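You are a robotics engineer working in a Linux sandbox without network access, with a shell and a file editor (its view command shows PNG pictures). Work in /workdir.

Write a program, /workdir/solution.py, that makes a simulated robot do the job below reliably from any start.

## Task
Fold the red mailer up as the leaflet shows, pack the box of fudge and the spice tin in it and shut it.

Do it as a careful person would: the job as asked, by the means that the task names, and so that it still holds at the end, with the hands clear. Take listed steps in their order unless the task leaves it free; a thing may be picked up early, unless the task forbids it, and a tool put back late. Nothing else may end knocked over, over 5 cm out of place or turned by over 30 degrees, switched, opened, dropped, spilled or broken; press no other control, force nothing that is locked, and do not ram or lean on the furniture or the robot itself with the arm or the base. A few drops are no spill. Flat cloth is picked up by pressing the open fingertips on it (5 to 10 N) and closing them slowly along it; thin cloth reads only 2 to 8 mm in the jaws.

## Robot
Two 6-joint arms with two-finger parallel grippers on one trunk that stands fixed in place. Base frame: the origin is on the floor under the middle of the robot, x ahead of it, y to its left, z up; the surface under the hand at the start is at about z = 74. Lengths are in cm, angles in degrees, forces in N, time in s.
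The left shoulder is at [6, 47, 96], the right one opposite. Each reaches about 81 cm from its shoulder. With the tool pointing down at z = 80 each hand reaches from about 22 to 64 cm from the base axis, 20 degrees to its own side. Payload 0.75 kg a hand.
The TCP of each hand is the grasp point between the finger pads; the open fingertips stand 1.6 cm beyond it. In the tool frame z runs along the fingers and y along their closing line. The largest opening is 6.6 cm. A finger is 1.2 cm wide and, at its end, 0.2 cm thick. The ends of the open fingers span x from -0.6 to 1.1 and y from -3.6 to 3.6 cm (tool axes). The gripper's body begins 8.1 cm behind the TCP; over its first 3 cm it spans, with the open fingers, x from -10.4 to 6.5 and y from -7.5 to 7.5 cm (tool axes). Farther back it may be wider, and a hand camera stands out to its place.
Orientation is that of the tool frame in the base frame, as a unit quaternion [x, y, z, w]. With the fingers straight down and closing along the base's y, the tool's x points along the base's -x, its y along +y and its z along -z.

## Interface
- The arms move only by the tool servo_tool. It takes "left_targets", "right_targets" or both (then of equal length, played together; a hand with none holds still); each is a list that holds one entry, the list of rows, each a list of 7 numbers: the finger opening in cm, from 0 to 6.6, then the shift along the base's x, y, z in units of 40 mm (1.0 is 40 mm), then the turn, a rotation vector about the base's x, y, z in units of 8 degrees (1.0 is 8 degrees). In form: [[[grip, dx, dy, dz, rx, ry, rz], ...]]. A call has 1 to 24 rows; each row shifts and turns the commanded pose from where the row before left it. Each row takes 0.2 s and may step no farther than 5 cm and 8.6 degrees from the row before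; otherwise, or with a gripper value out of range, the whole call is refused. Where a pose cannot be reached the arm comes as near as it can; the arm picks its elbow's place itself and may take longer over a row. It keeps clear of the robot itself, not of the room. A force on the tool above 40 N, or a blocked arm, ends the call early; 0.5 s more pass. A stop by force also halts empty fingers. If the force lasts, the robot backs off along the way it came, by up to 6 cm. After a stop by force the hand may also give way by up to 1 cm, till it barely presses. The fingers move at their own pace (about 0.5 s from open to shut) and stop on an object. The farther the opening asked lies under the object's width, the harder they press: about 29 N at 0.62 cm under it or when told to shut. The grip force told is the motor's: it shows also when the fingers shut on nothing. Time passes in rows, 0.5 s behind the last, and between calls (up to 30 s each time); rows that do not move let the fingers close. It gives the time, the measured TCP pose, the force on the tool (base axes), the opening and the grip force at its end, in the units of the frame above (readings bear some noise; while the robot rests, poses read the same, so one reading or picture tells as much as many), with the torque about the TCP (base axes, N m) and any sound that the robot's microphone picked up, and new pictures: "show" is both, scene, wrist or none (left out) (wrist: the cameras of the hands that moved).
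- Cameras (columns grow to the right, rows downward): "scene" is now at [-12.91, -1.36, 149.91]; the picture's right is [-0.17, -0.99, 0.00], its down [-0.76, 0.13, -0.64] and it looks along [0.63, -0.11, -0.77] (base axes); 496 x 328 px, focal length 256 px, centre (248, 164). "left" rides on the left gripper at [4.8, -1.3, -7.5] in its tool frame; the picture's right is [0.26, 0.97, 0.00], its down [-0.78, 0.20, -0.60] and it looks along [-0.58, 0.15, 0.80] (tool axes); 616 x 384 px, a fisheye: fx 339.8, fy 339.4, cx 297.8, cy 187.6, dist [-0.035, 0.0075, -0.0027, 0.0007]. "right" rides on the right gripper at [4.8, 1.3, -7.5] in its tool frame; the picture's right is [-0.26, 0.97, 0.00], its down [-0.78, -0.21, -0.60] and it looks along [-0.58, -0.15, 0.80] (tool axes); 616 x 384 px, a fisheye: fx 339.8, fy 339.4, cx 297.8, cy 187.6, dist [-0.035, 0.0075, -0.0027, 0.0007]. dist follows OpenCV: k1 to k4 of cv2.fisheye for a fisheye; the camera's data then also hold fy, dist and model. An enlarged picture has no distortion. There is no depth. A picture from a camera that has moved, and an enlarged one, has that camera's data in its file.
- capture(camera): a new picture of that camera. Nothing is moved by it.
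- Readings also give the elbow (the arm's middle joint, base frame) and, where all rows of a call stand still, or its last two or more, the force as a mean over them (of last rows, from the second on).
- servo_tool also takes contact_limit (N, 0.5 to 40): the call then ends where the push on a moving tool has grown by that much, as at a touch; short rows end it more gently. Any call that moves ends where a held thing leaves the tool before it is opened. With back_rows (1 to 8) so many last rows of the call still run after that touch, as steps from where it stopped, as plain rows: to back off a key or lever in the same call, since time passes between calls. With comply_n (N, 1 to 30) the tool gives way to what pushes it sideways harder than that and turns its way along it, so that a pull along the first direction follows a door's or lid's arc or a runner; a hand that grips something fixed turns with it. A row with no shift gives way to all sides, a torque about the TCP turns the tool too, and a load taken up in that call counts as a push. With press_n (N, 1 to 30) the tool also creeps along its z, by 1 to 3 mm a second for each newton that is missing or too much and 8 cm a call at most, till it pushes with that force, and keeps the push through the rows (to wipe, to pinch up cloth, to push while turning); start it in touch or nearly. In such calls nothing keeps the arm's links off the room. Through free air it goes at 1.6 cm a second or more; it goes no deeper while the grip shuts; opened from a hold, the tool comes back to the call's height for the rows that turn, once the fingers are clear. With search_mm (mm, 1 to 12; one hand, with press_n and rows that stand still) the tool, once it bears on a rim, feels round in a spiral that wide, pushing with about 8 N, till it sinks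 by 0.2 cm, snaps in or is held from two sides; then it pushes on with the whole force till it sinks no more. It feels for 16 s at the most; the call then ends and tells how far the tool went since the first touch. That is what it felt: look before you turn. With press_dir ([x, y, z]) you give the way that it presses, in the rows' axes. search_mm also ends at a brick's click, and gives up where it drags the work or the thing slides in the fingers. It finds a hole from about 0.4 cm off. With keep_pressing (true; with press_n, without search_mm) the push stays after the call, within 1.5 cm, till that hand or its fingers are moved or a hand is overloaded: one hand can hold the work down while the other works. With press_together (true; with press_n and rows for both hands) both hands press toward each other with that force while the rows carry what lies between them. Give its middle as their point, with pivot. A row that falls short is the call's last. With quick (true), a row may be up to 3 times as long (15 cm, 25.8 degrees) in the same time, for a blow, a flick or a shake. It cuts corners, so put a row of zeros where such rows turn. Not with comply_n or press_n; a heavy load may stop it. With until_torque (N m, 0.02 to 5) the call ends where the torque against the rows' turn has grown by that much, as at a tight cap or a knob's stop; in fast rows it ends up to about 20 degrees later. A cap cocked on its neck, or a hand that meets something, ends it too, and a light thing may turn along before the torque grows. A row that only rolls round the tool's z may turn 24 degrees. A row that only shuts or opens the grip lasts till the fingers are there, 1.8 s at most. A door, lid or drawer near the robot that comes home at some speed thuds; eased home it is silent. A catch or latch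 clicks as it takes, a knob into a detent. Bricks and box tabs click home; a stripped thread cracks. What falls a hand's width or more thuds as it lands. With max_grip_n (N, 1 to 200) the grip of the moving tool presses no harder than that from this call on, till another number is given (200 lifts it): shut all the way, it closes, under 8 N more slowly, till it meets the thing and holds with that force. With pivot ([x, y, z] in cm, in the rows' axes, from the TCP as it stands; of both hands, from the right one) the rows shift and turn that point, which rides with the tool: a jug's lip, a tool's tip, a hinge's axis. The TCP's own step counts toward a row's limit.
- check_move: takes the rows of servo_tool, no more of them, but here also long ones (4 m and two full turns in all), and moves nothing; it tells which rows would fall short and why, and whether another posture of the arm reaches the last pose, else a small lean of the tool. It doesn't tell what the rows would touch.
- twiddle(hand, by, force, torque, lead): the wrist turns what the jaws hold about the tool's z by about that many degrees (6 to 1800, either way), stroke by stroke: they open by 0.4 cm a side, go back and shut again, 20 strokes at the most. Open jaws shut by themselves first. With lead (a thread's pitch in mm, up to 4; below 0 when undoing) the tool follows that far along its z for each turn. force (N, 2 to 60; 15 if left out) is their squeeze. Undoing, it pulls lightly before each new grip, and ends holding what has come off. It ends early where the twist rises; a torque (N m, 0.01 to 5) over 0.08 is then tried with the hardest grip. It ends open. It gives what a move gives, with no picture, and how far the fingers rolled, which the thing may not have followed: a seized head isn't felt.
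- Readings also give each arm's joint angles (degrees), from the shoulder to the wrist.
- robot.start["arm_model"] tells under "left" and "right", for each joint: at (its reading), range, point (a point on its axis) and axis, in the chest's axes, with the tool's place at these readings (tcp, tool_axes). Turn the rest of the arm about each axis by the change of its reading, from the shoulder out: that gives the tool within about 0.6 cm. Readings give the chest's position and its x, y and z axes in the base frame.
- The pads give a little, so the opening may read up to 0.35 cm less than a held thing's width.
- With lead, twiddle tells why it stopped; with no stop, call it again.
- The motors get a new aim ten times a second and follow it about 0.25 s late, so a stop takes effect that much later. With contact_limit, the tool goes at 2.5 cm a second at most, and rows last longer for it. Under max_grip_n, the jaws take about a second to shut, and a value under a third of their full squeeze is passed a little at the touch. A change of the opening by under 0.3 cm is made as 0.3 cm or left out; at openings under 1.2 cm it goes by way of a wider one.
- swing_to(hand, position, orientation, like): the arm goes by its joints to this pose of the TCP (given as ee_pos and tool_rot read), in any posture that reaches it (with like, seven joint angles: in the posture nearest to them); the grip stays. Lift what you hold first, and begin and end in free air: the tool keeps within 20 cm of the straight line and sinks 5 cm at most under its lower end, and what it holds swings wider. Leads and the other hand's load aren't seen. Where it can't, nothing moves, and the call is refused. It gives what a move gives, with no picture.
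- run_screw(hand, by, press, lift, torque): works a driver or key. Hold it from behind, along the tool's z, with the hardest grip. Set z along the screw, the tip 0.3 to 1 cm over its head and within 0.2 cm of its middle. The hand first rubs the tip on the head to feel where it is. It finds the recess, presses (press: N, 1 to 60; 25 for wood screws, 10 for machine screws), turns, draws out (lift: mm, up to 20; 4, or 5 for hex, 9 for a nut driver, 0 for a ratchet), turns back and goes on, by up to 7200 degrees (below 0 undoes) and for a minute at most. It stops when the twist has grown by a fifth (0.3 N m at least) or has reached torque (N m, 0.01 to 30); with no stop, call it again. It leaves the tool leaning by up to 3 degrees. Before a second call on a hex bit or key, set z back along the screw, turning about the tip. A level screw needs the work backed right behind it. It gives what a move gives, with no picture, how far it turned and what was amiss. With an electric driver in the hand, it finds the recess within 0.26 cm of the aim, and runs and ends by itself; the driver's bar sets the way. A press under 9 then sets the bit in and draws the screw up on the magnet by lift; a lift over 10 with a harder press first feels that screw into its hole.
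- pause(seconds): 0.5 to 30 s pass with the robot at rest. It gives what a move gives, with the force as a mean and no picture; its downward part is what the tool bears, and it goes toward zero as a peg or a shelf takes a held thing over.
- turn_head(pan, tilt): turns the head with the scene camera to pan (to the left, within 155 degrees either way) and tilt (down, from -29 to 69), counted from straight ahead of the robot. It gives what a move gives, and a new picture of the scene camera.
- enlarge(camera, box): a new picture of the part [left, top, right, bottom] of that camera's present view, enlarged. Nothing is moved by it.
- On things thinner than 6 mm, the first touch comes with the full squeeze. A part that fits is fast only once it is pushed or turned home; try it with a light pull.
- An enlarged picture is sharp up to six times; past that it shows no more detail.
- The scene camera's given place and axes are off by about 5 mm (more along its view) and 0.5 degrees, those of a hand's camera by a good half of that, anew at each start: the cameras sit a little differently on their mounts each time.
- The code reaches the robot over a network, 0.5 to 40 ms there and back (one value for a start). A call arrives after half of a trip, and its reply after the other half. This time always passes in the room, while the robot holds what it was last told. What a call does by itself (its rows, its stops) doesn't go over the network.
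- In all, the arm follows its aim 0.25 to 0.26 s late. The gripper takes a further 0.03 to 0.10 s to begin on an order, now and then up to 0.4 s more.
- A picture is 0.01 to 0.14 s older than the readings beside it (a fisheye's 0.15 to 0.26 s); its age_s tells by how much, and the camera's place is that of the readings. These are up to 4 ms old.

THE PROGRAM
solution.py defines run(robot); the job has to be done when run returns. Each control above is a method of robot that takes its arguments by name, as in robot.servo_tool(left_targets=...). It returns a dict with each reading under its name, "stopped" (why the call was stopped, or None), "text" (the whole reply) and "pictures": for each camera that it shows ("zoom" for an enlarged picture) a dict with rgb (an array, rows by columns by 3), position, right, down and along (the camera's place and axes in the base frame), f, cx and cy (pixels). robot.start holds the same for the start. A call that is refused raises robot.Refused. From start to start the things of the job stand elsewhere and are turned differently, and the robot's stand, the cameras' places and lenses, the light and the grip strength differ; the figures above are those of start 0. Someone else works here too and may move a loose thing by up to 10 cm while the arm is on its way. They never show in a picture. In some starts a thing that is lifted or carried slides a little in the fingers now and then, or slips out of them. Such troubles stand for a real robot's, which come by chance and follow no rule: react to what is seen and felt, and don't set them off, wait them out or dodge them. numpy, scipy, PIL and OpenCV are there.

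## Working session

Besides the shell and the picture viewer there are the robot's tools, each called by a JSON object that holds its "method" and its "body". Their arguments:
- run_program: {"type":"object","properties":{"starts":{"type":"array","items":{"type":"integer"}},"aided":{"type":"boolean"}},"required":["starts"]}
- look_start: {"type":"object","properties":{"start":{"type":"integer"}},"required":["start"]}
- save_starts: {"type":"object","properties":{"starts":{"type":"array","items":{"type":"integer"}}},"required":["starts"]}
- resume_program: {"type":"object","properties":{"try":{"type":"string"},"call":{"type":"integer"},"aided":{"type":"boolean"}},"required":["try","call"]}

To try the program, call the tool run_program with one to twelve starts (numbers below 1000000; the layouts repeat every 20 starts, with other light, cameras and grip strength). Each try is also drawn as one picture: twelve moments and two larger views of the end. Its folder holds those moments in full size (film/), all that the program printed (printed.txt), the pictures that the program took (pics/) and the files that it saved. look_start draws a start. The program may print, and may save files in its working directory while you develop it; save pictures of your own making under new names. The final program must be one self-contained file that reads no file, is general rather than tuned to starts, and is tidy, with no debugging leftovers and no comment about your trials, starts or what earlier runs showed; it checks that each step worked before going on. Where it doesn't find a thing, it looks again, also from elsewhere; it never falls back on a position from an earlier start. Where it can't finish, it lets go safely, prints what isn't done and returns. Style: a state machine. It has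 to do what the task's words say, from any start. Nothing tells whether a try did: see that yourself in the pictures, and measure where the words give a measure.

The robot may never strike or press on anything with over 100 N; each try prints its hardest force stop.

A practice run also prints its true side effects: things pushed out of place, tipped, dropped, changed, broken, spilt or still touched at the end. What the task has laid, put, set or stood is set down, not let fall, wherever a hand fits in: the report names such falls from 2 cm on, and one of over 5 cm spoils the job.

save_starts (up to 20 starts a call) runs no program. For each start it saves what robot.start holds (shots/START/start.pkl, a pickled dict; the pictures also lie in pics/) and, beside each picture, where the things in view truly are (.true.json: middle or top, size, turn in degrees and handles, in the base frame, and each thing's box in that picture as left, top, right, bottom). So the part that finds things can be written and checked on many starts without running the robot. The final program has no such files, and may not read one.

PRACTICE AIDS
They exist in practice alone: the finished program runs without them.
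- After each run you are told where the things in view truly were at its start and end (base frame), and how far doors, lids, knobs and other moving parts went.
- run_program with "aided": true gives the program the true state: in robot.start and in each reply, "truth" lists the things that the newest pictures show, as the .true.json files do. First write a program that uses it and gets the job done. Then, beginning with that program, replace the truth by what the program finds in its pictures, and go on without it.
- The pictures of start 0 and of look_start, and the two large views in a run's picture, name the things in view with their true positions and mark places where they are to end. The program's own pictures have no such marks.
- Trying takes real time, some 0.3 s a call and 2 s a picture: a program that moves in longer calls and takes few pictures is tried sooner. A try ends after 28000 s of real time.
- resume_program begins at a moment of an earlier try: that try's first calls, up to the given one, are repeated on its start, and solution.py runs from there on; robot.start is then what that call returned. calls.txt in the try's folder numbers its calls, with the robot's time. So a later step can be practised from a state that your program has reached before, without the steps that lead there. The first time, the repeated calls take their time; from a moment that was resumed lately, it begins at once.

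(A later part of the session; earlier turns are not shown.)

```bash
cd /workdir && cat src/h_moves.py
```

```text
# --------------------------------------------------------------------------
# Moves on the mailer
# --------------------------------------------------------------------------
HAND_OF = {"L": "left", "R": "right"}
OTHER = {"left": "right", "right": "left", "L": "R", "R": "L"}
WORK_PLACE = (36.8, 5.5, -90.0)
HOLD = 21
EAR_WALL = 85.0

Fold = namedtuple("Fold", "name hinge out length camera lean opening force")


def toward_shoulder(hand, point):
    return unit((SHOULDER[hand] - point) * [1, 1, 0])


class Moves:
    """What the hands can do to the mailer."""

    def __init__(self, rig):
        self.rig = rig
        self.eyes = Eyes(rig)
        self.mailer = None

    def look(self, *hands, slack=0.8, loose=None):
        self.mailer = self.eyes.follow_mailer(self.mailer, hands, slack, loose)
        return self.mailer

    def rest_pose(self, hand):
        s = -MIRROR[hand]
        return np.array([31.0, 5.0 + 27.0 * s, 95.0]), hand_frame([0, 0, 0], [1, 0, 0], [0, -s, 0]), self.rig[hand].grip

    def rise(self, *hands, height=84.0):
        """Straight up until the fingertips are at a height."""
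        low = [hand for hand in hands if self.rig[hand].tips[2] < height - 0.5]
        if low:
            self.rig.follow({hand: through([self.rig[hand].pose, moved(self.rig[hand].pose, UP * (height - self.rig[hand].tips[2]))], 2.5)
                             for hand in low}, free=True)

    def room(self, pose, other):
        """How far a hand keeps from the other hand, the robot's platform and the mailer."""
        return min(hands_gap(pose, other), platform_gap(pose), self.mailer.clearance([pose]))

    def route(self, hand, goal, other=None):
        """A way through free air, straight by the joints or round by some roomy poses."""
        arm, other = self.rig[hand], other or self.rig[OTHER[hand]].pose
        start = arm.target
        need = min(1.5, self.room(start, other) - 0.3, self.room(goal, other) - 0.3)
        floor = min((p + R @ TIP)[2] for p, R, _ in (start, goal)) - 1.5
        aside = np.array([-1.0, -7.0 * MIRROR[hand], 3.0])
        rest = self.rest_pose(hand)
        for stops in ([], [moved(start, 4 * UP)], [moved(goal, 4 * UP)], [moved(start, aside)], [moved(goal, aside)],
                      [moved(start, aside), moved(goal, aside)], [moved(start, 2 * aside), moved(goal, 2 * aside)],
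                      [moved(start, aside), rest, moved(goal, aside)], [moved(start, 8 * UP), rest, moved(goal, 8 * UP)]):
            if arm.can_reach(stops):
                poses = [start, *stops, goal]
                way = [pose for a, b in zip(poses, poses[1:]) for pose in arm.joint_way(b, a)]
                if all(self.room(pose, other) > need and (pose[0] + pose[1] @ TIP)[2] > floor for pose in way):
                    return way
        raise Trouble(f"found no free way for the {hand} hand")

    def travel(self, goals):
        """Move hands through free air, together where their ways keep apart."""
        if len(goals) == 2:
            try:
                ways = {hand: self.route(hand, goals[hand], goals[OTHER[hand]]) for hand in HANDS}
                if min(hands_gap(*[way[min(k, len(way) - 1)] for way in ways.values()]) for k in range(max(map(len, ways.values())))) > 2:
                    self.rig.follow(ways, free=True)
                    return
            except Trouble:
                pass
        for hand in sorted(goals, key=lambda hand: -hands_gap(goals[hand], self.rig[OTHER[hand]].pose)):
            self.rig.follow({hand: self.route(hand, goals[hand])}, free=True)

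    def withdraw(self, *hands):
        self.rise(*hands)
        self.travel({hand: self.rest_pose(hand) for hand in hands})

    def come_down(self, poses, above=0.7, height=83.0):
        """Bring hands from above to a little over some poses."""
        self.travel({hand: moved(pose, UP * max(above + 1, height - (pose[0] + pose[1] @ TIP)[2])) for hand, pose in poses.items()})
        self.rig.follow({hand: through([self.rig[hand].target, moved(pose, UP * (above + 1))], 2.5) for hand, pose in poses.items()}, free=True)
        self.rig.follow({hand: through([self.rig[hand].target, moved(pose, UP * above)], 0.6) for hand, pose in poses.items()}, free=True)

    def bear_down(self, hand, force, keep=False):
        direction = unit(-UP + 0.3 * toward_shoulder(hand, self.rig[hand].tips))
        self.rig.press(hand, force, direction, **({"keep_pressing": True} if keep else {}))

    def frame(self, lean, closing, camera):
        """Tool axes from level vectors in the mailer's axes."""
        return hand_frame(*(self.mailer.axes @ [*vector, 0.0] for vector in (lean, closing, camera)))

    def hold_base(self, hand, spot, R):
        """Pin the base to the table with shut fingers."""
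        self.come_down({hand: tips_at(self.mailer.at(*spot, CARD), R)}, above=0.5)
        self.bear_down(hand, HOLD, keep=True)

    def slide_blank(self, goal):
        """Slide the flat blank toward a place with a fingertip of each hand on it."""
        m = self.mailer
        turn = wrap(goal.yaw - m.yaw)
        count = int(np.ceil(max(np.hypot(goal.x - m.x, goal.y - m.y) / 0.8, abs(turn) / 2.0, 1)))
        places = [Mailer(m.x + (goal.x - m.x) * f, m.y + (goal.y - m.y) * f, m.yaw + turn * f) for f in np.linspace(0, 1, count + 1)]
        spots = [(0, 0), (0, 17), (0, 25)] + [(s * u, v) for s in (-1, 1) for u, v in ((12, 0), (19, 0), (5, 0), (10.5, 17.5))]

        def way(hand, spot, lean):
            out = []
            for place in places:
                point = place.at(*spot, CARD)
                back = toward_shoulder(hand, point)
                out.append(tips_at(point, hand_frame(lean * back, np.cross(UP, back), back)))
            return out

        options = {hand: [] for hand in HANDS}
        for hand in HANDS:
            for spot in spots:
                for lean in (0, 15, 30):
                    poses = way(hand, spot, lean)
                    if self.rig[hand].can_reach(poses[::4] + [poses[-1], moved(poses[0], 8 * UP), moved(poses[-1], 8 * UP)], 5):
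                        options[hand].append((spot, lean, poses))
                        break
        pairs = [(min(np.hypot(*np.subtract(a[0], b[0])), 32) - 0.1 * (a[1] + b[1]), a[2], b[2])
                 for a in options["left"] for b in options["right"]
                 if min(hands_gap(a[2][k], b[2][k]) for k in (0, count // 2, count)) > 2.5 and a[2][0][0][1] > b[2][0][0][1]]
        if not pairs:
            raise Trouble("found no way to slide the blank")
        ways = dict(zip(HANDS, max(pairs, key=lambda pair: pair[0])[1:]))
        self.come_down({hand: ways[hand][0] for hand in HANDS}, above=0.5)
        for hand in HANDS:
            self.bear_down(hand, 9)
        depth = {hand: self.rig[hand].tips[2] - TABLE - CARD for hand in HANDS}
        ways = {hand: [moved(pose, UP * depth[hand]) for pose in ways[hand][1:]] for hand in HANDS}
        for _ in range(4):
            self.rig.follow(ways, settle=1, press_n=9, press_dir=[0.0, 0.0, -1.0])
            self.note("sliding")
            if max(np.linalg.norm((ways[hand][-1][0] - self.rig[hand].pose[0])[:2]) for hand in HANDS) < 0.3:
                break
            ways = {hand: through([self.rig[hand].pose, ways[hand][-1]], 0.5) for hand in HANDS}
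        self.rise(*HANDS)

    def finger_at(self, fold, angle, gap=0.0, depth=0.0):
        """The pose whose outer finger bears on a panel that stands at an angle.

        The fingertip reaches past the panel's edge by depth; gap keeps the pad away from the panel.
        """
        m = self.mailer
        out, R = m.axes @ [*fold.out, 0.0], self.frame(fold.lean, fold.out, fold.camera)
        along, face = out * cosd(angle) + UP * sind(angle), out * sind(angle) - UP * cosd(angle)
        point = m.at(*fold.hinge, CARD / 2) + fold.length * along + CARD / 2 * face
        if angle < 90 - np.dot(fold.lean, fold.out):
            point = point + depth * R[:, 2] + gap * out
        else:
            point = point - depth * along + gap * face
        return tips_at(point, R, fold.opening, out)

    def edge_angle(self, fold):
        """How steeply the line from a crease to the free edge beyond it rises."""
        R, t = self.mailer.panel_poses()[fold.name]
        edge = R @ [*(np.array(fold.hinge) + fold.length * np.array(fold.out)), 0.0] + t - self.mailer.at(*fold.hinge, CARD / 2)
        return np.degrees(np.arctan2(edge[2], edge @ self.mailer.axes @ [*fold.out, 0.0]))

    def lift_edge(self, hand, fold, last, force):
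        """Press a pad against a panel's edge and rise with it to an angle; says whether the edge came along."""
        arm, first = self.rig[hand], max(0.0, self.edge_angle(fold))
        inward, clear = -self.mailer.axes @ [*fold.out, 0.0], fold.length * sind(first)
        contact = self.finger_at(fold, first, 0.0, min(1.2, clear - 0.3))
        self.rig.line(hand, moved(contact, 0.5 * UP - 0.7 * inward), moved(contact, 0.1 * UP - 0.4 * inward), step=0.5, free=True)
        if clear < 0.9:
            self.rig.press(hand, 3.0, -UP, rows=9)
        level = arm.pose[0][2]

        def drawn_in(height):
            return fold.length * cosd(first) - np.sqrt(fold.length**2 - min(clear + height, 0.95 * fold.length) ** 2)

        self.rig.nudge(hand, ((contact[0] - arm.pose[0]) @ inward + force / 8) * inward)
        for _ in range(24):
            risen, felt = arm.pose[0][2] - level, -arm.force @ inward
            print(f"      risen {risen:.2f} ahead {(arm.pose[0] - contact[0]) @ inward - drawn_in(risen):.2f} F {f1(arm.force,0)}")
            if (arm.pose[0] - contact[0]) @ inward > drawn_in(risen) + 1.5 + min(1.2, clear):
                break
            if clear + risen > fold.length * sind(last) - 0.2:
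                self.note("lifted")
                return True
            step = (0.5 if risen < 1.5 else 0.8) * (felt > 0.8 * force - 1)
            follow = drawn_in(risen + step) - drawn_in(risen)
            self.rig.nudge(hand, step * UP + (follow + np.clip((force - felt) / 12, -0.3, 0.5)) * inward)
        self.note("slipped")
        return False

    def let_edge_go(self, hand, fold):
        out = self.mailer.axes @ [*fold.out, 0.0]
        arm = self.rig[hand]
        self.rig.line(hand, moved(arm.pose, ((self.finger_at(fold, 0, 1.6)[0] - arm.pose[0]) @ out) * out), step=0.8, free=True)
        self.note("let go")

    def pry(self, hand, fold):
        """Bend a flat panel up just enough for a pad to get below its edge."""
        for _ in range(5):
            if fold.length * sind(self.edge_angle(fold)) > 0.9:
                return
            if self.rig[hand].tips[2] > TABLE + 6:
                self.come_down({hand: self.finger_at(fold, 0.0, 0.8)}, above=1.5)
            self.look(hand)
            self.lift_edge(hand, fold, 48 if fold.name.startswith('inner') else 38, fold.force)
            self.let_edge_go(hand, fold)
        raise Trouble(f"could not lift the {fold.name}")

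    def get_under(self, hand, fold):
        """Raise a pried panel on a pad."""
        for _ in range(3):
            self.rig.line(hand, moved(self.finger_at(fold, self.edge_angle(fold), 1.0), 0.5 * UP), step=1.5, free=True)
            self.look(hand)
            if self.lift_edge(hand, fold, 48, 4.5):
                return
            self.let_edge_go(hand, fold)
        raise Trouble(f"could not get under the {fold.name}")

    def lead(self, hand, fold, angle):
        """Push a raised panel on over its crease."""
        depth = min(1.3, fold.length * sind(55) - (self.rig[hand].pose[0] - self.finger_at(fold, 0)[0])[2])
        self.rig.follow({hand: [self.finger_at(fold, a, 0.0, np.interp(a, [55, 80], [max(0.6, depth), 1.3]))
                                for a in (*range(57, int(angle) - 3, 6), angle)]}, settle=2)
        self.note("led")

    def crease(self, hand, fold, angle, seconds):
        """Fold a flat panel well over, hold it there so that the crease sets, and let it come back."""
        self.pry(hand, fold)
        self.get_under(hand, fold)
        self.lead(hand, fold, angle)
        self.rig.call("pause", seconds=seconds)
        self.note("held")
        rest = 0.6 * (angle - 13)
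        self.rig.follow({hand: [self.finger_at(fold, a, gap, 1.3) for a, gap in
                                [(a, 0.0) for a in np.arange(angle - 10, rest, -14)] + [(rest, 0.6), (rest, 1.2)]]}, free=True)
        self.rise(hand, height=TABLE + max(10.0, fold.length + 2))

    def raise_side(self, side):
        """Stand an inner wall up, pinch it and draw the outer wall up by it, so that its crease sets."""
        s, hand = SIDES[side], HAND_OF[side]
        fold = Fold("inner " + side, (s * 15.33, -0.3), (s, 0), 6.95, (0, 1), (9 * s, -3), 4.6, 10)
        self.pry(hand, fold)
        self.get_under(hand, fold)
        self.lead(hand, fold, 84)

        def at(a, opening=SHUT, height=3.0):
            top = a + 0.55 * (90 - a)
            point = self.mailer.at(s * (8.83 + 6.5 * cosd(a) + 0.69 * cosd(top)), -0.6, CARD / 2 + 6.5 * sind(a) + 0.69 * sind(top) + height)
            return tips_at(point, self.frame((0, -8), (1, 0), (0, 1)), opening)

        out = s * self.mailer.axes[:, 0]
        self.rig.line(hand, moved(at(0, 2.0), -0.7 * out), at(0), step=0.7, settle=3)
        self.note("inner wall pinched")
        for angles in (np.arange(2, 30, 4), np.arange(31, 60, 5), np.arange(62, 90, 5)):
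            self.rig.follow({hand: [at(a) for a in angles]})
            self.note("drawn")
        self.rig.call("pause", seconds=8)
        self.rig.follow({hand: [at(a) for a in np.arange(80, 52, -7)]})
        self.rig.line(hand, at(55, 4.0), at(55, 5.0, 8.0), step=1.5, free=True)
        self.note("side raised")

    def ear_sweep(self, side, camera, lean):
        """Poses that sweep a front ear round with one finger and end pinching it to the standing wall."""
        m, s = self.mailer, SIDES[side]
        _, V, _ = m.axes.T
        up, inward = UP * sind(EAR_WALL) - V * cosd(EAR_WALL), V * sind(EAR_WALL) + UP * cosd(EAR_WALL)
        R = from_rotvec((90 - EAR_WALL) * m.axes[:, 0]) @ self.frame((s * lean, 0), (0, 1), (s * camera, 0))
        return [tips_at(m.at(s * (8.48 + out), -5.4, CARD / 2) + 3.0 * up + ahead * inward, R, opening, V)
                for out, ahead, opening in ((4.0, -2.8, 1.5), (4.0, -0.8, 2.0), (3.9, 0.8, 3.6), (3.2, 2.2, 5.0), (1.8, 3.3, 5.0), (0.2, 3.6, 5.0),
                                            (-1.4, 3.1, 5.0), (-2.4, 2.2, 3.6), (-2.9, 1.2, 2.0), (-2.9, 0.3, SHUT))]

    def plan_front_ears(self):
        """A posture for each hand in which both reach their sweeps and keep apart."""
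        options = {}
        for side, hand in HAND_OF.items():
            postures = [(-1, lean) for lean in (15, 8, 22, 0, 30)] + [(1, lean) for lean in (22, 30, 15, 36)]
            options[side] = [posture for posture in postures for sweep in [self.ear_sweep(side, *posture)]
                             if self.rig[hand].can_reach(sweep + [moved(sweep[0], 7 * UP), moved(sweep[-1], 7 * UP)], 4)]
        for _, left, right in sorted((i + k, a, b) for i, a in enumerate(options["L"]) for k, b in enumerate(options["R"])):
            a, b = self.ear_sweep("L", *left), self.ear_sweep("R", *right)
            if min(hands_gap(moved(x, height * UP), y) for own, other in ((a, b), (b, a)) for x, y in [(own[-2], other[-1])] for height in (0, 3, 7)) > 1.0:
                return {"L": left, "R": right}
        raise Trouble("found no way to fold the front ears")

    def pinch_front_wall(self, side, posture):
        """Take hold of the standing front wall and keep it nearly upright."""
        hand, V = HAND_OF[side], self.mailer.axes[:, 1]
        hold = moved(self.ear_sweep(side, *posture)[-1], -0.3 * V)
        self.come_down({hand: moved(hold, -1.0 * V, 5.0)}, above=0.0)
        self.rig.line(hand, moved(hold, 0, 1.5), hold, step=0.5, settle=4)

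    def fold_front_ear(self, side, posture):
        hand, sweep = HAND_OF[side], self.ear_sweep(side, *posture)
        self.come_down({hand: sweep[0]}, above=0.0)
        for part in (sweep[:4], sweep[3:7], sweep[6:9]):
            self.rig.follow({hand: through(part, 0.8)})
            self.note("sweep")
        self.rig.line(hand, sweep[-1], step=0.5, settle=4)
        self.note("pinched")

    def carry(self, hands, goal):
        """Slide the mailer to a place with the hands that hold it."""
        m, turn = self.mailer, wrap(goal.yaw - self.mailer.yaw)
        count = int(np.ceil(max(np.hypot(goal.x - m.x, goal.y - m.y) / 0.6, abs(turn) / 2.0, 1)))
        places = [m.changed(f * np.array([goal.x - m.x, goal.y - m.y, turn])) for f in np.arange(1, count + 1) / count]
        self.rig.follow({hand: [(place.at(0, 0) + place.axes @ m.axes.T @ (p - m.at(0, 0)), place.axes @ m.axes.T @ R, opening) for place in places]
                         for hand in hands for p, R, opening in [self.rig[hand].target]}, settle=2)
        self.mailer = places[-1]

    def release_front_wall(self, side, posture):
        hand, sweep = HAND_OF[side], self.ear_sweep(side, *posture)
        self.rig.line(hand, sweep[-2], moved(sweep[-2], 2.0 * self.mailer.axes[:, 1], OPEN), step=0.7, free=True)
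        self.rise(hand)

    def back_ear_pinch(self, side, angle, lean, opening=SHUT):
        """The pose that has a back ear between the pads when the back wall stands at an angle."""
        point = self.mailer.at(SIDES[side] * 8.48, 5.4 + 4.0 * cosd(angle) - 2.4 * sind(angle), CARD / 2 + 4.0 * sind(angle) + 2.4 * cosd(angle))
        return tips_at(point, self.frame((0, lean), (1, 0), (0, -SIDES[side])), opening)

    def pinch_back_ear(self, side, angle, lean):
        hand, inward = HAND_OF[side], -SIDES[side] * self.mailer.axes[:, 0]
        self.come_down({hand: moved(self.back_ear_pinch(side, angle, lean, 3.2), 0.6 * inward)}, above=0.0, height=86.0)
        self.rig.line(hand, self.back_ear_pinch(side, angle, lean), step=0.2, settle=3)
        self.note("ear pinched")

    def turn_back_wall(self, side, first, last, lean):
        """Turn the back wall up by a pinched ear; the table keeps the base from turning along."""
        self.rig.follow({HAND_OF[side]: [self.back_ear_pinch(side, a, lean + first - a) for a in np.linspace(first, last, 14)[1:]]}, settle=1)
        self.note("back wall")

    def let_go(self, hand, opening=2.4, height=88.0):
        self.rig.follow({hand: [moved(self.rig[hand].target, 0, opening)]}, settle=3)
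        self.rise(hand, height=height)

    def clamp_ears(self, side):
        """Pinch the ears of one side with the fingertips pressed on the base: that holds the mailer and its back wall."""
        s, hand = SIDES[side], HAND_OF[side]
        R = self.frame((0, -18), (1, 0), (0, 1))

        def at(height, opening):
            return tips_at(self.mailer.at(s * 8.48, 1.5, height), R, opening)

        self.come_down({hand: moved(at(2.6, 2.6), -0.5 * s * self.mailer.axes[:, 0])}, above=0.0)
        self.rig.line(hand, at(2.0, 1.2), at(0.9, 1.2), step=0.4, free=True)
        self.note("straddling")
        self.rig.press(hand, 6, -UP)
        self.rig[hand].grip = SHUT
        self.rig.press(hand, 18, -UP, rows=10, keep_pressing=True, max_grip_n=200)

    def roll_side(self, side):
        """Push a side wall upright and roll its inner wall over the ears, then pinch the two together."""
        s, hand = SIDES[side], HAND_OF[side]
        out = s * self.mailer.axes[:, 0]

        def at(a, bend, lean, opening=None, gap=0.0):
            joints = ((6.5, a), (0.69, a + bend / 2), (4.5, a + bend), (CARD / 2 + gap, a + bend - 90))
            r, z = sum(length * np.array([cosd(angle), sind(angle)]) for length, angle in joints)
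            point = self.mailer.at(s * (8.83 + r), -0.5, CARD / 2 + z)
            opening = opening or (0.35 - r) / cosd(lean)
            twist = np.interp(a + bend, [60, 100, 160], [35, 15, 0])
            return tips_at(point, self.frame((s * lean, -8), (s * cosd(twist), -sind(twist)), (0, 1)), opening, -out)

        angles = self.mailer.angles
        first, bent = angles["outer " + side], angles["top " + side] + angles["inner " + side]
        start = at(first, bent, LEAN, OPEN, 3.2)
        self.come_down({hand: moved(start, 1.5 * out)}, above=0.0, height=88.0)
        self.rig.line(hand, start, free=True)
        self.note("behind the side wall")
        self.rig.follow({hand: [at(a, bent, LEAN, OPEN, np.interp(a, [first, 90], [2.0, 0.3])) for a in np.arange(first, 91, 4)]})
        self.note("upright")
        for lo, hi in ((bent + 5, 50), (50, 95)):
            self.rig.follow({hand: [at(91, bend, LEAN, OPEN, 0.2) for bend in np.arange(lo, hi, 7)]})
            self.note("over")
        for lo, hi in ((97, 135), (139, 175)):
            self.rig.follow({hand: [at(91, bend, np.interp(bend, [110, 165], [LEAN, 0])) for bend in np.arange(lo, hi, 6)]})
            self.note("down")
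        R = self.frame((0, -8), (1, 0), (0, 1))
        self.rig.line(hand, tips_at(self.mailer.at(s * 8.48, -0.5, 1.6), R, 1.5), step=0.4)
        self.note("deep")
        self.rig.follow({hand: [moved(self.rig[hand].target, 0, SHUT)]}, settle=5, max_grip_n=200)
        self.note("rolled", [hand])
```

```bash
cd /workdir && cat src/a_core.py src/b_arms.py
```

```text
import re
from collections import namedtuple
from functools import lru_cache

import cv2
import numpy as np
from scipy.spatial.transform import Rotation

# --------------------------------------------------------------------------
# Geometry (cm and degrees throughout)
# --------------------------------------------------------------------------
TABLE = 74.0
UP = np.array([0.0, 0.0, 1.0])
HANDS = ("left", "right")


class Trouble(Exception):
    """A step did not go as planned."""


def unit(v):
    v = np.asarray(v, float)
    return v / np.linalg.norm(v)


def sind(a):
    return np.sin(np.radians(a))


def cosd(a):
    return np.cos(np.radians(a))


def wrap(a, period=360.0):
    return (a + period / 2) % period - period / 2


def rot_x(a):
    c, s = cosd(a), sind(a)
    return np.array([[1, 0, 0], [0, c, -s], [0, s, c]])


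def rot_y(a):
    c, s = cosd(a), sind(a)
    return np.array([[c, 0, s], [0, 1, 0], [-s, 0, c]])


def rot_z(a):
    c, s = cosd(a), sind(a)
    return np.array([[c, -s, 0], [s, c, 0], [0, 0, 1]])


def from_rotvec(w):
    return cv2.Rodrigues(np.radians(np.asarray(w, float)))[0]


def to_rotvec(R):
    return np.degrees(Rotation.from_matrix(R).as_rotvec())


def robust_fit(misfit, x, doubt, widths):
    """Gauss-Newton steps on misfit(x), with x near zero by `doubt` and misfits beyond `widths` counting less.

    Returns x, its weight matrix and the misfits.
    """
    doubt = np.asarray(doubt, float)
    for width in widths:
        r = misfit(x)
        J = np.column_stack([(misfit(x + 1e-3 * d) - r) / 1e-3 for d in np.diag(doubt)])
        step = np.zeros(len(x))
        for _ in range(6):
            weight = 1 / (1 + ((r + J @ step) / width) ** 2)
            H = J.T @ (weight[:, None] * J) + np.eye(len(x))
            step = -np.linalg.solve(H, J.T @ (weight * r) + x / doubt)
        x = x + step * doubt
    return x, H / np.outer(doubt, doubt), misfit(x)


def tool_frame(z, y):
    """Tool axes with the fingers along z and closing as nearly along y as can be."""
    z = unit(z)
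    y = unit(np.asarray(y, float) - z * (z @ y))
    return np.column_stack([np.cross(y, z), y, z])


def steps_between(a, b, step, turn):
    need = max(np.linalg.norm(b[0] - a[0]) / step, np.linalg.norm(to_rotvec(b[1] @ a[1].T)) / turn)
    return max(1, int(np.ceil(need - 1e-6)))


def through(poses, step=1.0, turn=6.0):
    """Poses (p, R, opening) on straight lines through some poses, the first left out."""
    way = []
    for a, b in zip(poses, poses[1:]):
        n, w = steps_between(a, b, step, turn), to_rotvec(b[1] @ a[1].T)
        way += [(a[0] + (b[0] - a[0]) * f, from_rotvec(w * f) @ a[1], a[2] + (b[2] - a[2]) * f) for f in np.arange(1, n + 1) / n]
    return way


def moved(pose, shift, opening=None):
    return pose[0] + shift, pose[1], pose[2] if opening is None else opening


# --------------------------------------------------------------------------
# Arm kinematics
# --------------------------------------------------------------------------
MIRROR = {"left": -1.0, "right": 1.0}
SHOULDER = {"left": np.array([6.0, 47.0, 96.0]), "right": np.array([6.0, -47.0, 96.0])}
UPPER_ARM = np.array([6.0, 0.0, 30.0])
FOREARM = 30.0
WRIST_TO_TCP = 20.0
FLANGE = np.array([[0.0, 0, 1], [0, 1, 0], [-1, 0, 0]])
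JOINT_RANGE = np.array([[-170, 170], [-100, 66], [16, 172], [-168, 168], [9, 121], [-168, 168]], float)


def arm_chain(hand, q):
    """TCP, tool axes, joint axes and a point on each joint axis."""
    s = MIRROR[hand]
    waist = rot_z(s * q[0])
    upper = waist @ rot_y(q[1])
    fore = upper @ rot_y(q[2] - 90)
    rolled = fore @ rot_x(s * q[3])
    bent = rolled @ rot_y(q[4])
    elbow = SHOULDER[hand] + upper @ UPPER_ARM
    wrist = elbow + FOREARM * fore[:, 0]
    axes = np.array([s * UP, waist[:, 1], waist[:, 1], s * fore[:, 0], rolled[:, 1], s * bent[:, 0]])
    points = np.array([SHOULDER[hand], SHOULDER[hand], elbow, wrist, wrist, wrist])
    return wrist + WRIST_TO_TCP * bent[:, 0], bent @ rot_x(s * q[5]) @ FLANGE, axes, points


def forward(hand, q):
    return arm_chain(hand, q)[:2]


def inverse(hand, p, R):
    """Joint angles for a pose (elbow up, wrist bent forward), or None if it is too far."""
    s = MIRROR[hand]
    w = p - WRIST_TO_TCP * R[:, 2] - SHOULDER[hand]
    a, d = np.linalg.norm(UPPER_ARM), np.linalg.norm(w)
    if not 10.0 < d < a + FOREARM - 0.01:
        return None
    waist = np.degrees(np.arctan2(w[1], w[0]))
    rise = np.degrees(np.arcsin(w[2] / d))
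    upper = rise + np.degrees(np.arccos((a * a + d * d - FOREARM**2) / (2 * a * d)))
    fore = rise - np.degrees(np.arccos((FOREARM**2 + d * d - a * a) / (2 * FOREARM * d)))
    shoulder = np.degrees(np.arctan2(UPPER_ARM[2], UPPER_ARM[0])) - upper
    W = (rot_z(waist) @ rot_y(-fore)).T @ R @ FLANGE.T
    wrist = np.degrees([np.arctan2(W[1, 0], -W[2, 0]), np.arccos(np.clip(W[0, 0], -1, 1)), np.arctan2(W[0, 1], W[0, 2])])
    return np.array([s * waist, shoulder, 90 - fore - shoulder, s * wrist[0], wrist[1], s * wrist[2]])


def joint_margin(q):
    """Degrees left to the nearest end of the joints' working ranges."""
    return -99.0 if q is None else float(min((q - JOINT_RANGE[:, 0]).min(), (JOINT_RANGE[:, 1] - q).min()))


# --------------------------------------------------------------------------
# The shape of a hand, for keeping clear
# --------------------------------------------------------------------------
OPEN, SHUT = 6.6, 0.0
TIP = np.array([0.25, 0.0, 1.6])
PLATFORM_EDGE, PLATFORM_TOP = 17.0, 83.3


def hand_boxes(opening):
    """(low corner, high corner) of the boxes that make up a hand, in tool axes."""
    boxes = [((-2.3, -7.5, -10.2), (2.3, 7.5, -7.6)), ((-12.0, -2.4, -13.5), (-2.3, 2.4, -8.6)),
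             ((2.3, -2.6, -10.0), (6.5, 2.6, -7.0)), ((-3.0, -3.0, -23.0), (3.0, 3.0, -10.2))]
    for low, high, half, thick in ((0.4, 1.6, 0.8, 0.45), (-1.4, 0.4, 1.3, 1.05), (-3.2, -1.4, 1.9, 1.7), (-7.6, -3.2, 2.6, 2.3)):
        boxes.append(((0.25 - half, opening / 2, low), (0.25 + half, opening / 2 + thick, high)))
        boxes.append(((0.25 - half, -opening / 2 - thick, low), (0.25 + half, -opening / 2, high)))
    return np.array(boxes)


@lru_cache(maxsize=None)
def hand_points(opening):
    """Points along the edges of a hand's boxes."""
    points = []
    for low, high in hand_boxes(opening):
        grid = np.stack(np.meshgrid(*[np.linspace(a, b, 2 + int((b - a) / 2.2)) for a, b in zip(low, high)]), -1).reshape(-1, 3)
        points.append(grid[((grid == low) | (grid == high)).sum(1) >= 2])
    return np.concatenate(points)


def hand_cloud(pose):
    return pose[0] + hand_points(round(float(pose[2]), 1)) @ pose[1].T


def distance_to_hand(points, pose):
    """Distance of the nearest of some points from a hand at (p, R, opening); below 0 inside it."""
    boxes = hand_boxes(pose[2])
    local = ((points - pose[0]) @ pose[1])[:, None]
    gap = np.maximum(boxes[:, 0] - local, local - boxes[:, 1])
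    return float((np.linalg.norm(np.maximum(gap, 0), axis=-1) + np.minimum(gap.max(-1), 0)).min())


def hands_gap(a, b):
    return min(distance_to_hand(hand_cloud(a), b), distance_to_hand(hand_cloud(b), a))


def platform_gap(pose):
    cloud = hand_cloud(pose)
    return float(np.maximum(cloud[:, 0] - PLATFORM_EDGE, cloud[:, 2] - PLATFORM_TOP).min())


def hand_frame(lean, closing, camera):
    """Tool axes for a hand that leans by the level vector `lean` (degrees), its fisheye on the side `camera`."""
    angle = np.linalg.norm(lean)
    R = tool_frame(-UP * cosd(angle) - np.asarray(lean) / max(angle, 1e-9) * sind(angle), closing)
    return R if R[:, 0] @ camera > 0 else R @ rot_z(180)


def tips_at(point, R, opening=SHUT, finger=None):
    """The pose with the fingertips' middle at a point, or the pad's tip of the finger on the side `finger`."""
    tip = TIP if finger is None else TIP + [0, np.sign(R[:, 1] @ finger) * opening / 2, 0]
    return point - R @ tip, R, opening


# --------------------------------------------------------------------------
# Moving the soft arms precisely
# --------------------------------------------------------------------------
STICTION = np.array([0.15, 0.96, 0.40, 0.22, 0.27, 0.21])
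CREEP = np.array([0.1, 0.04, 0.14, 0.25, 0.4, 0.5])
ROW_SHIFT, ROW_TURN = 4.9, 8.4
BODY_MARGIN = 1.0


def sag(hand, q):
    """How far gravity draws each joint from its aim."""
    _, R, axes, points = arm_chain(hand, q)
    lever = np.cross(-UP, axes)
    upper, fore, tool = lever @ (points[2] - points[1]) / 30, lever @ (points[3] - points[2]) / 30, lever @ R[:, 2]
    return np.array([0, 0.67 * upper[1] + 0.98 * fore[1], 0.35 * fore[2], 0.43 * tool[3], 0.47 * tool[4], 0])


class Arm:
    """One arm: what it was told, where it is, and what its readings are off by."""

    def __init__(self, hand, reading):
        self.hand = hand
        self.zero, self.base, self.tool, self.mount = np.zeros(6), np.zeros(3), np.zeros(3), np.zeros(6)
        self.lag = np.zeros(6)
        self.sent = (np.array(reading[hand + "_ee_pos"]), Rotation.from_quat(reading[hand + "_tool_rot"]).as_matrix())
        self.time = reading["t"]
        self.read(reading)
        self.grip = min(OPEN, self.width)
        self.goal = self.q.copy()
        self.learn()

    def read(self, reading):
        self.read_pose = (np.array(reading[self.hand + "_ee_pos"]),
                          Rotation.from_quat(reading[self.hand + "_tool_rot"]).as_matrix())
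        q = inverse(self.hand, *self.read_pose)
        self.q = np.delete(reading[self.hand + "_joint angles"], 2) if q is None else q
        self.force = np.array(reading[self.hand + "_wrist_force"])
        self.width = reading[self.hand + "_grip_width"]

    def place(self, q):
        """Where the tool truly is when the joints read q."""
        p, R = forward(self.hand, q + self.zero)
        return p + self.base + R @ self.tool, R

    def joints(self, p, R):
        """What the joints read when the tool truly is at a pose, or None."""
        q = inverse(self.hand, p - self.base - R @ self.tool, R)
        return None if q is None else q - self.zero

    def camera(self, picture, q):
        """A picture of this hand's camera, with the camera's true place."""
        local, (p, R) = shifted(in_axes(picture, *forward(self.hand, q)), self.mount), self.place(q)
        return in_axes(local, -R.T @ p, R.T)

    @property
    def pose(self):
        return *self.place(self.q), self.grip

    @property
    def tips(self):
        p, R, _ = self.pose
        return p + R @ TIP

    @property
    def target(self):
        """Where the tool was last meant to go."""
        return *self.place(self.goal), self.grip

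    def learn(self):
        """With the hand in free air: note the offset between commands and the motors' aim."""
        p, R = forward(self.hand, self.q - self.lag - sag(self.hand, self.q))
        self.offset = (p - self.sent[0], self.sent[1].T @ R)

    def halt(self, grip):
        """After a stop, the motors aim at where the arm stands."""
        self.goal, self.grip = self.q.copy(), grip
        self.lag = np.clip(-sag(self.hand, self.q), -STICTION, STICTION)
        self.learn()

    def rest(self, until):
        """Standing joints creep toward their aim."""
        eased = self.lag * np.exp(-CREEP * max(0.0, until - self.time))
        self.goal = self.goal + eased - self.lag
        self.lag, self.time = eased, until

    def solve(self, p, R):
        q = self.joints(p, R)
        if joint_margin(q) < -2:
            raise Trouble(f"the {self.hand} hand cannot reach {np.round(p, 1)}")
        return q

    def can_reach(self, poses, margin=2.0):
        """Whether the joints and the robot's own body let the hand get to all these poses."""
        for p, R, opening in poses:
            q = self.joints(p, R)
            if joint_margin(q) < margin or platform_gap((*forward(self.hand, q), opening)) < BODY_MARGIN:
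                return False
        return True

    def joint_way(self, pose, start=None, step=4.0, turn=7.0):
        """Poses on the way there by the joints."""
        a, b = self.goal if start is None else self.solve(*start[:2]), self.solve(*pose[:2])
        probe = [self.place(a + (b - a) * k / 8) for k in range(9)]
        n = 8 * max(max(np.linalg.norm(y[0] - x[0]) / step, np.linalg.norm(to_rotvec(y[1] @ x[1].T)) / turn)
                    for x, y in zip(probe, probe[1:]))
        n = max(1, int(np.ceil(max(n, np.abs(b - a).max() / 12))))
        return [(*self.place(a + (b - a) * k / n), pose[2]) for k in range(1, n + 1)]

    def aims(self, poses):
        """Commanded poses that lead the joints by their friction; the first only takes up the slack."""
        joints = [self.solve(*pose[:2]) for pose in poses]
        out = []
        for k, q in enumerate(joints):
            step = q - self.goal
            self.lag = np.where(np.abs(step) > 0.02, -np.sign(step) * STICTION, self.lag)
            for aim in ([self.goal, q] if k == 0 else [q]):
                p, R = forward(self.hand, aim - self.lag - sag(self.hand, aim))
                out.append((p - self.offset[0], R @ self.offset[1].T))
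            self.goal = q
        return out


class Rig:
    """Both arms and the cameras."""

    def __init__(self, robot):
        self.robot = robot
        self.reply, self.time = robot.start, robot.start["t"]
        self.arms = {hand: Arm(hand, robot.start) for hand in HANDS}

    def __getitem__(self, hand):
        return self.arms[hand]

    def call(self, tool, **arguments):
        self.reply = getattr(self.robot, tool)(**arguments)
        if "left_ee_pos" in self.reply:
            self.time = self.reply["t"]
            for arm in self.arms.values():
                arm.read(self.reply)
        return self.reply

    def check(self, ways):
        """Refuse ways that are out of reach or bring the hands into each other."""
        for hand, way in ways.items():
            for pose in way:
                self[hand].solve(*pose[:2])
        limit = min(0.2, hands_gap(self["left"].pose, self["right"].pose) - 0.2)
        for k in range(max(map(len, ways.values()))):
            if hands_gap(*[ways[hand][k] if hand in ways else self[hand].pose for hand in HANDS]) < limit:
                raise Trouble("the hands would meet")

    def follow(self, ways, free=False, settle=0, carrying=False, **options):
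        """Lead the hands through lists of true poses (p, R, opening), one pose a row.

        free says that the hands end in free air. Returns why the motion was stopped, or None.
        """
        count = max(map(len, ways.values()))
        ways = {hand: list(way) + [way[-1]] * (count - len(way) + settle) for hand, way in ways.items()}
        self.check(ways)
        aims, grips, rows, steps = {}, {}, {hand: [] for hand in ways}, []
        for hand, way in ways.items():
            self[hand].rest(self.time)
            aims[hand], grips[hand] = self[hand].aims(way), [self[hand].grip] + [pose[2] for pose in way]
        for k in range(count + settle + 1):
            parts = max(steps_between(self[h].sent, aims[h][k], ROW_SHIFT, ROW_TURN) for h in ways)
            steps += [k] * parts
            for hand in ways:
                arm, (p, R) = self[hand], aims[hand][k]
                row = [grips[hand][k], *((p - arm.sent[0]) / 4 / parts), *(to_rotvec(R @ arm.sent[1].T) / 8 / parts)]
                rows[hand] += [[float(x) for x in row]] * parts
                arm.sent, arm.grip = (p, R), grips[hand][k]
        size, show = int(np.ceil(len(steps) / np.ceil(len(steps) / 24))), options.pop("show", None)
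        for first in range(0, len(steps), size):
            batch = {hand + "_targets": [rows[hand][first:first + size]] for hand in ways}
            if show and first + size >= len(steps):
                batch["show"] = show
            reply = self.call("servo_tool", **batch, **options)
            stopped = reply["stopped"] or ("a move fell short" if "out of reach" in reply["text"] else None)
            if stopped:
                row = re.search(r"row (\d+)", stopped)
                done = steps[min(first + (int(row[1]) - 1 if row else 0), len(steps) - 1)]
                for hand in ways:
                    self[hand].halt(grips[hand][done])
                if "held thing" in stopped and not carrying:
                    done = min(max(1, done - 1), count + settle - 1)
                    return self.follow({hand: way[done:] for hand, way in ways.items()}, free, **options) if done else None
                if "contact_limit" not in options:
                    raise Trouble(stopped)
                break
        for hand in ways:
            arm = self[hand]
            arm.time = self.time
            if free or options.get("press_n"):
                arm.goal = arm.q.copy()
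                arm.learn()
        return self.reply["stopped"]

    def line(self, hand, *poses, step=1.0, turn=6.0, **options):
        """Straight lines from pose to pose."""
        return self.follow({hand: through([self[hand].target, *poses], step, turn)}, **options)

    def travel(self, goals, **options):
        """Through free air by the joints."""
        return self.follow({hand: self[hand].joint_way(pose) for hand, pose in goals.items()}, free=True, **options)

    def press(self, hand, force, direction=-UP, rows=6, **options):
        """Creep along a direction until the hand pushes with this force."""
        arm = self[hand]
        self.call("servo_tool", **{hand + "_targets": [[[float(arm.grip)] + [0.0] * 6] * rows]},
                  press_n=force, press_dir=[float(x) for x in direction], **options)
        arm.goal, arm.time = arm.q.copy(), self.time
        arm.learn()
        return self.reply["stopped"]


    def nudge(self, hand, shift):
        """Move a hand's command by a small step, whatever holds the hand back."""
        arm = self[hand]
        rows = [[float(x) for x in (arm.grip, *(shift / 8), 0, 0, 0)]] * 2
        stopped = self.call("servo_tool", **{hand + "_targets": [rows]})["stopped"]
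        arm.sent, arm.goal, arm.time = (arm.sent[0] + shift, arm.sent[1]), arm.q.copy(), self.time
        if stopped:
            arm.halt(arm.grip)
            raise Trouble(stopped)
```

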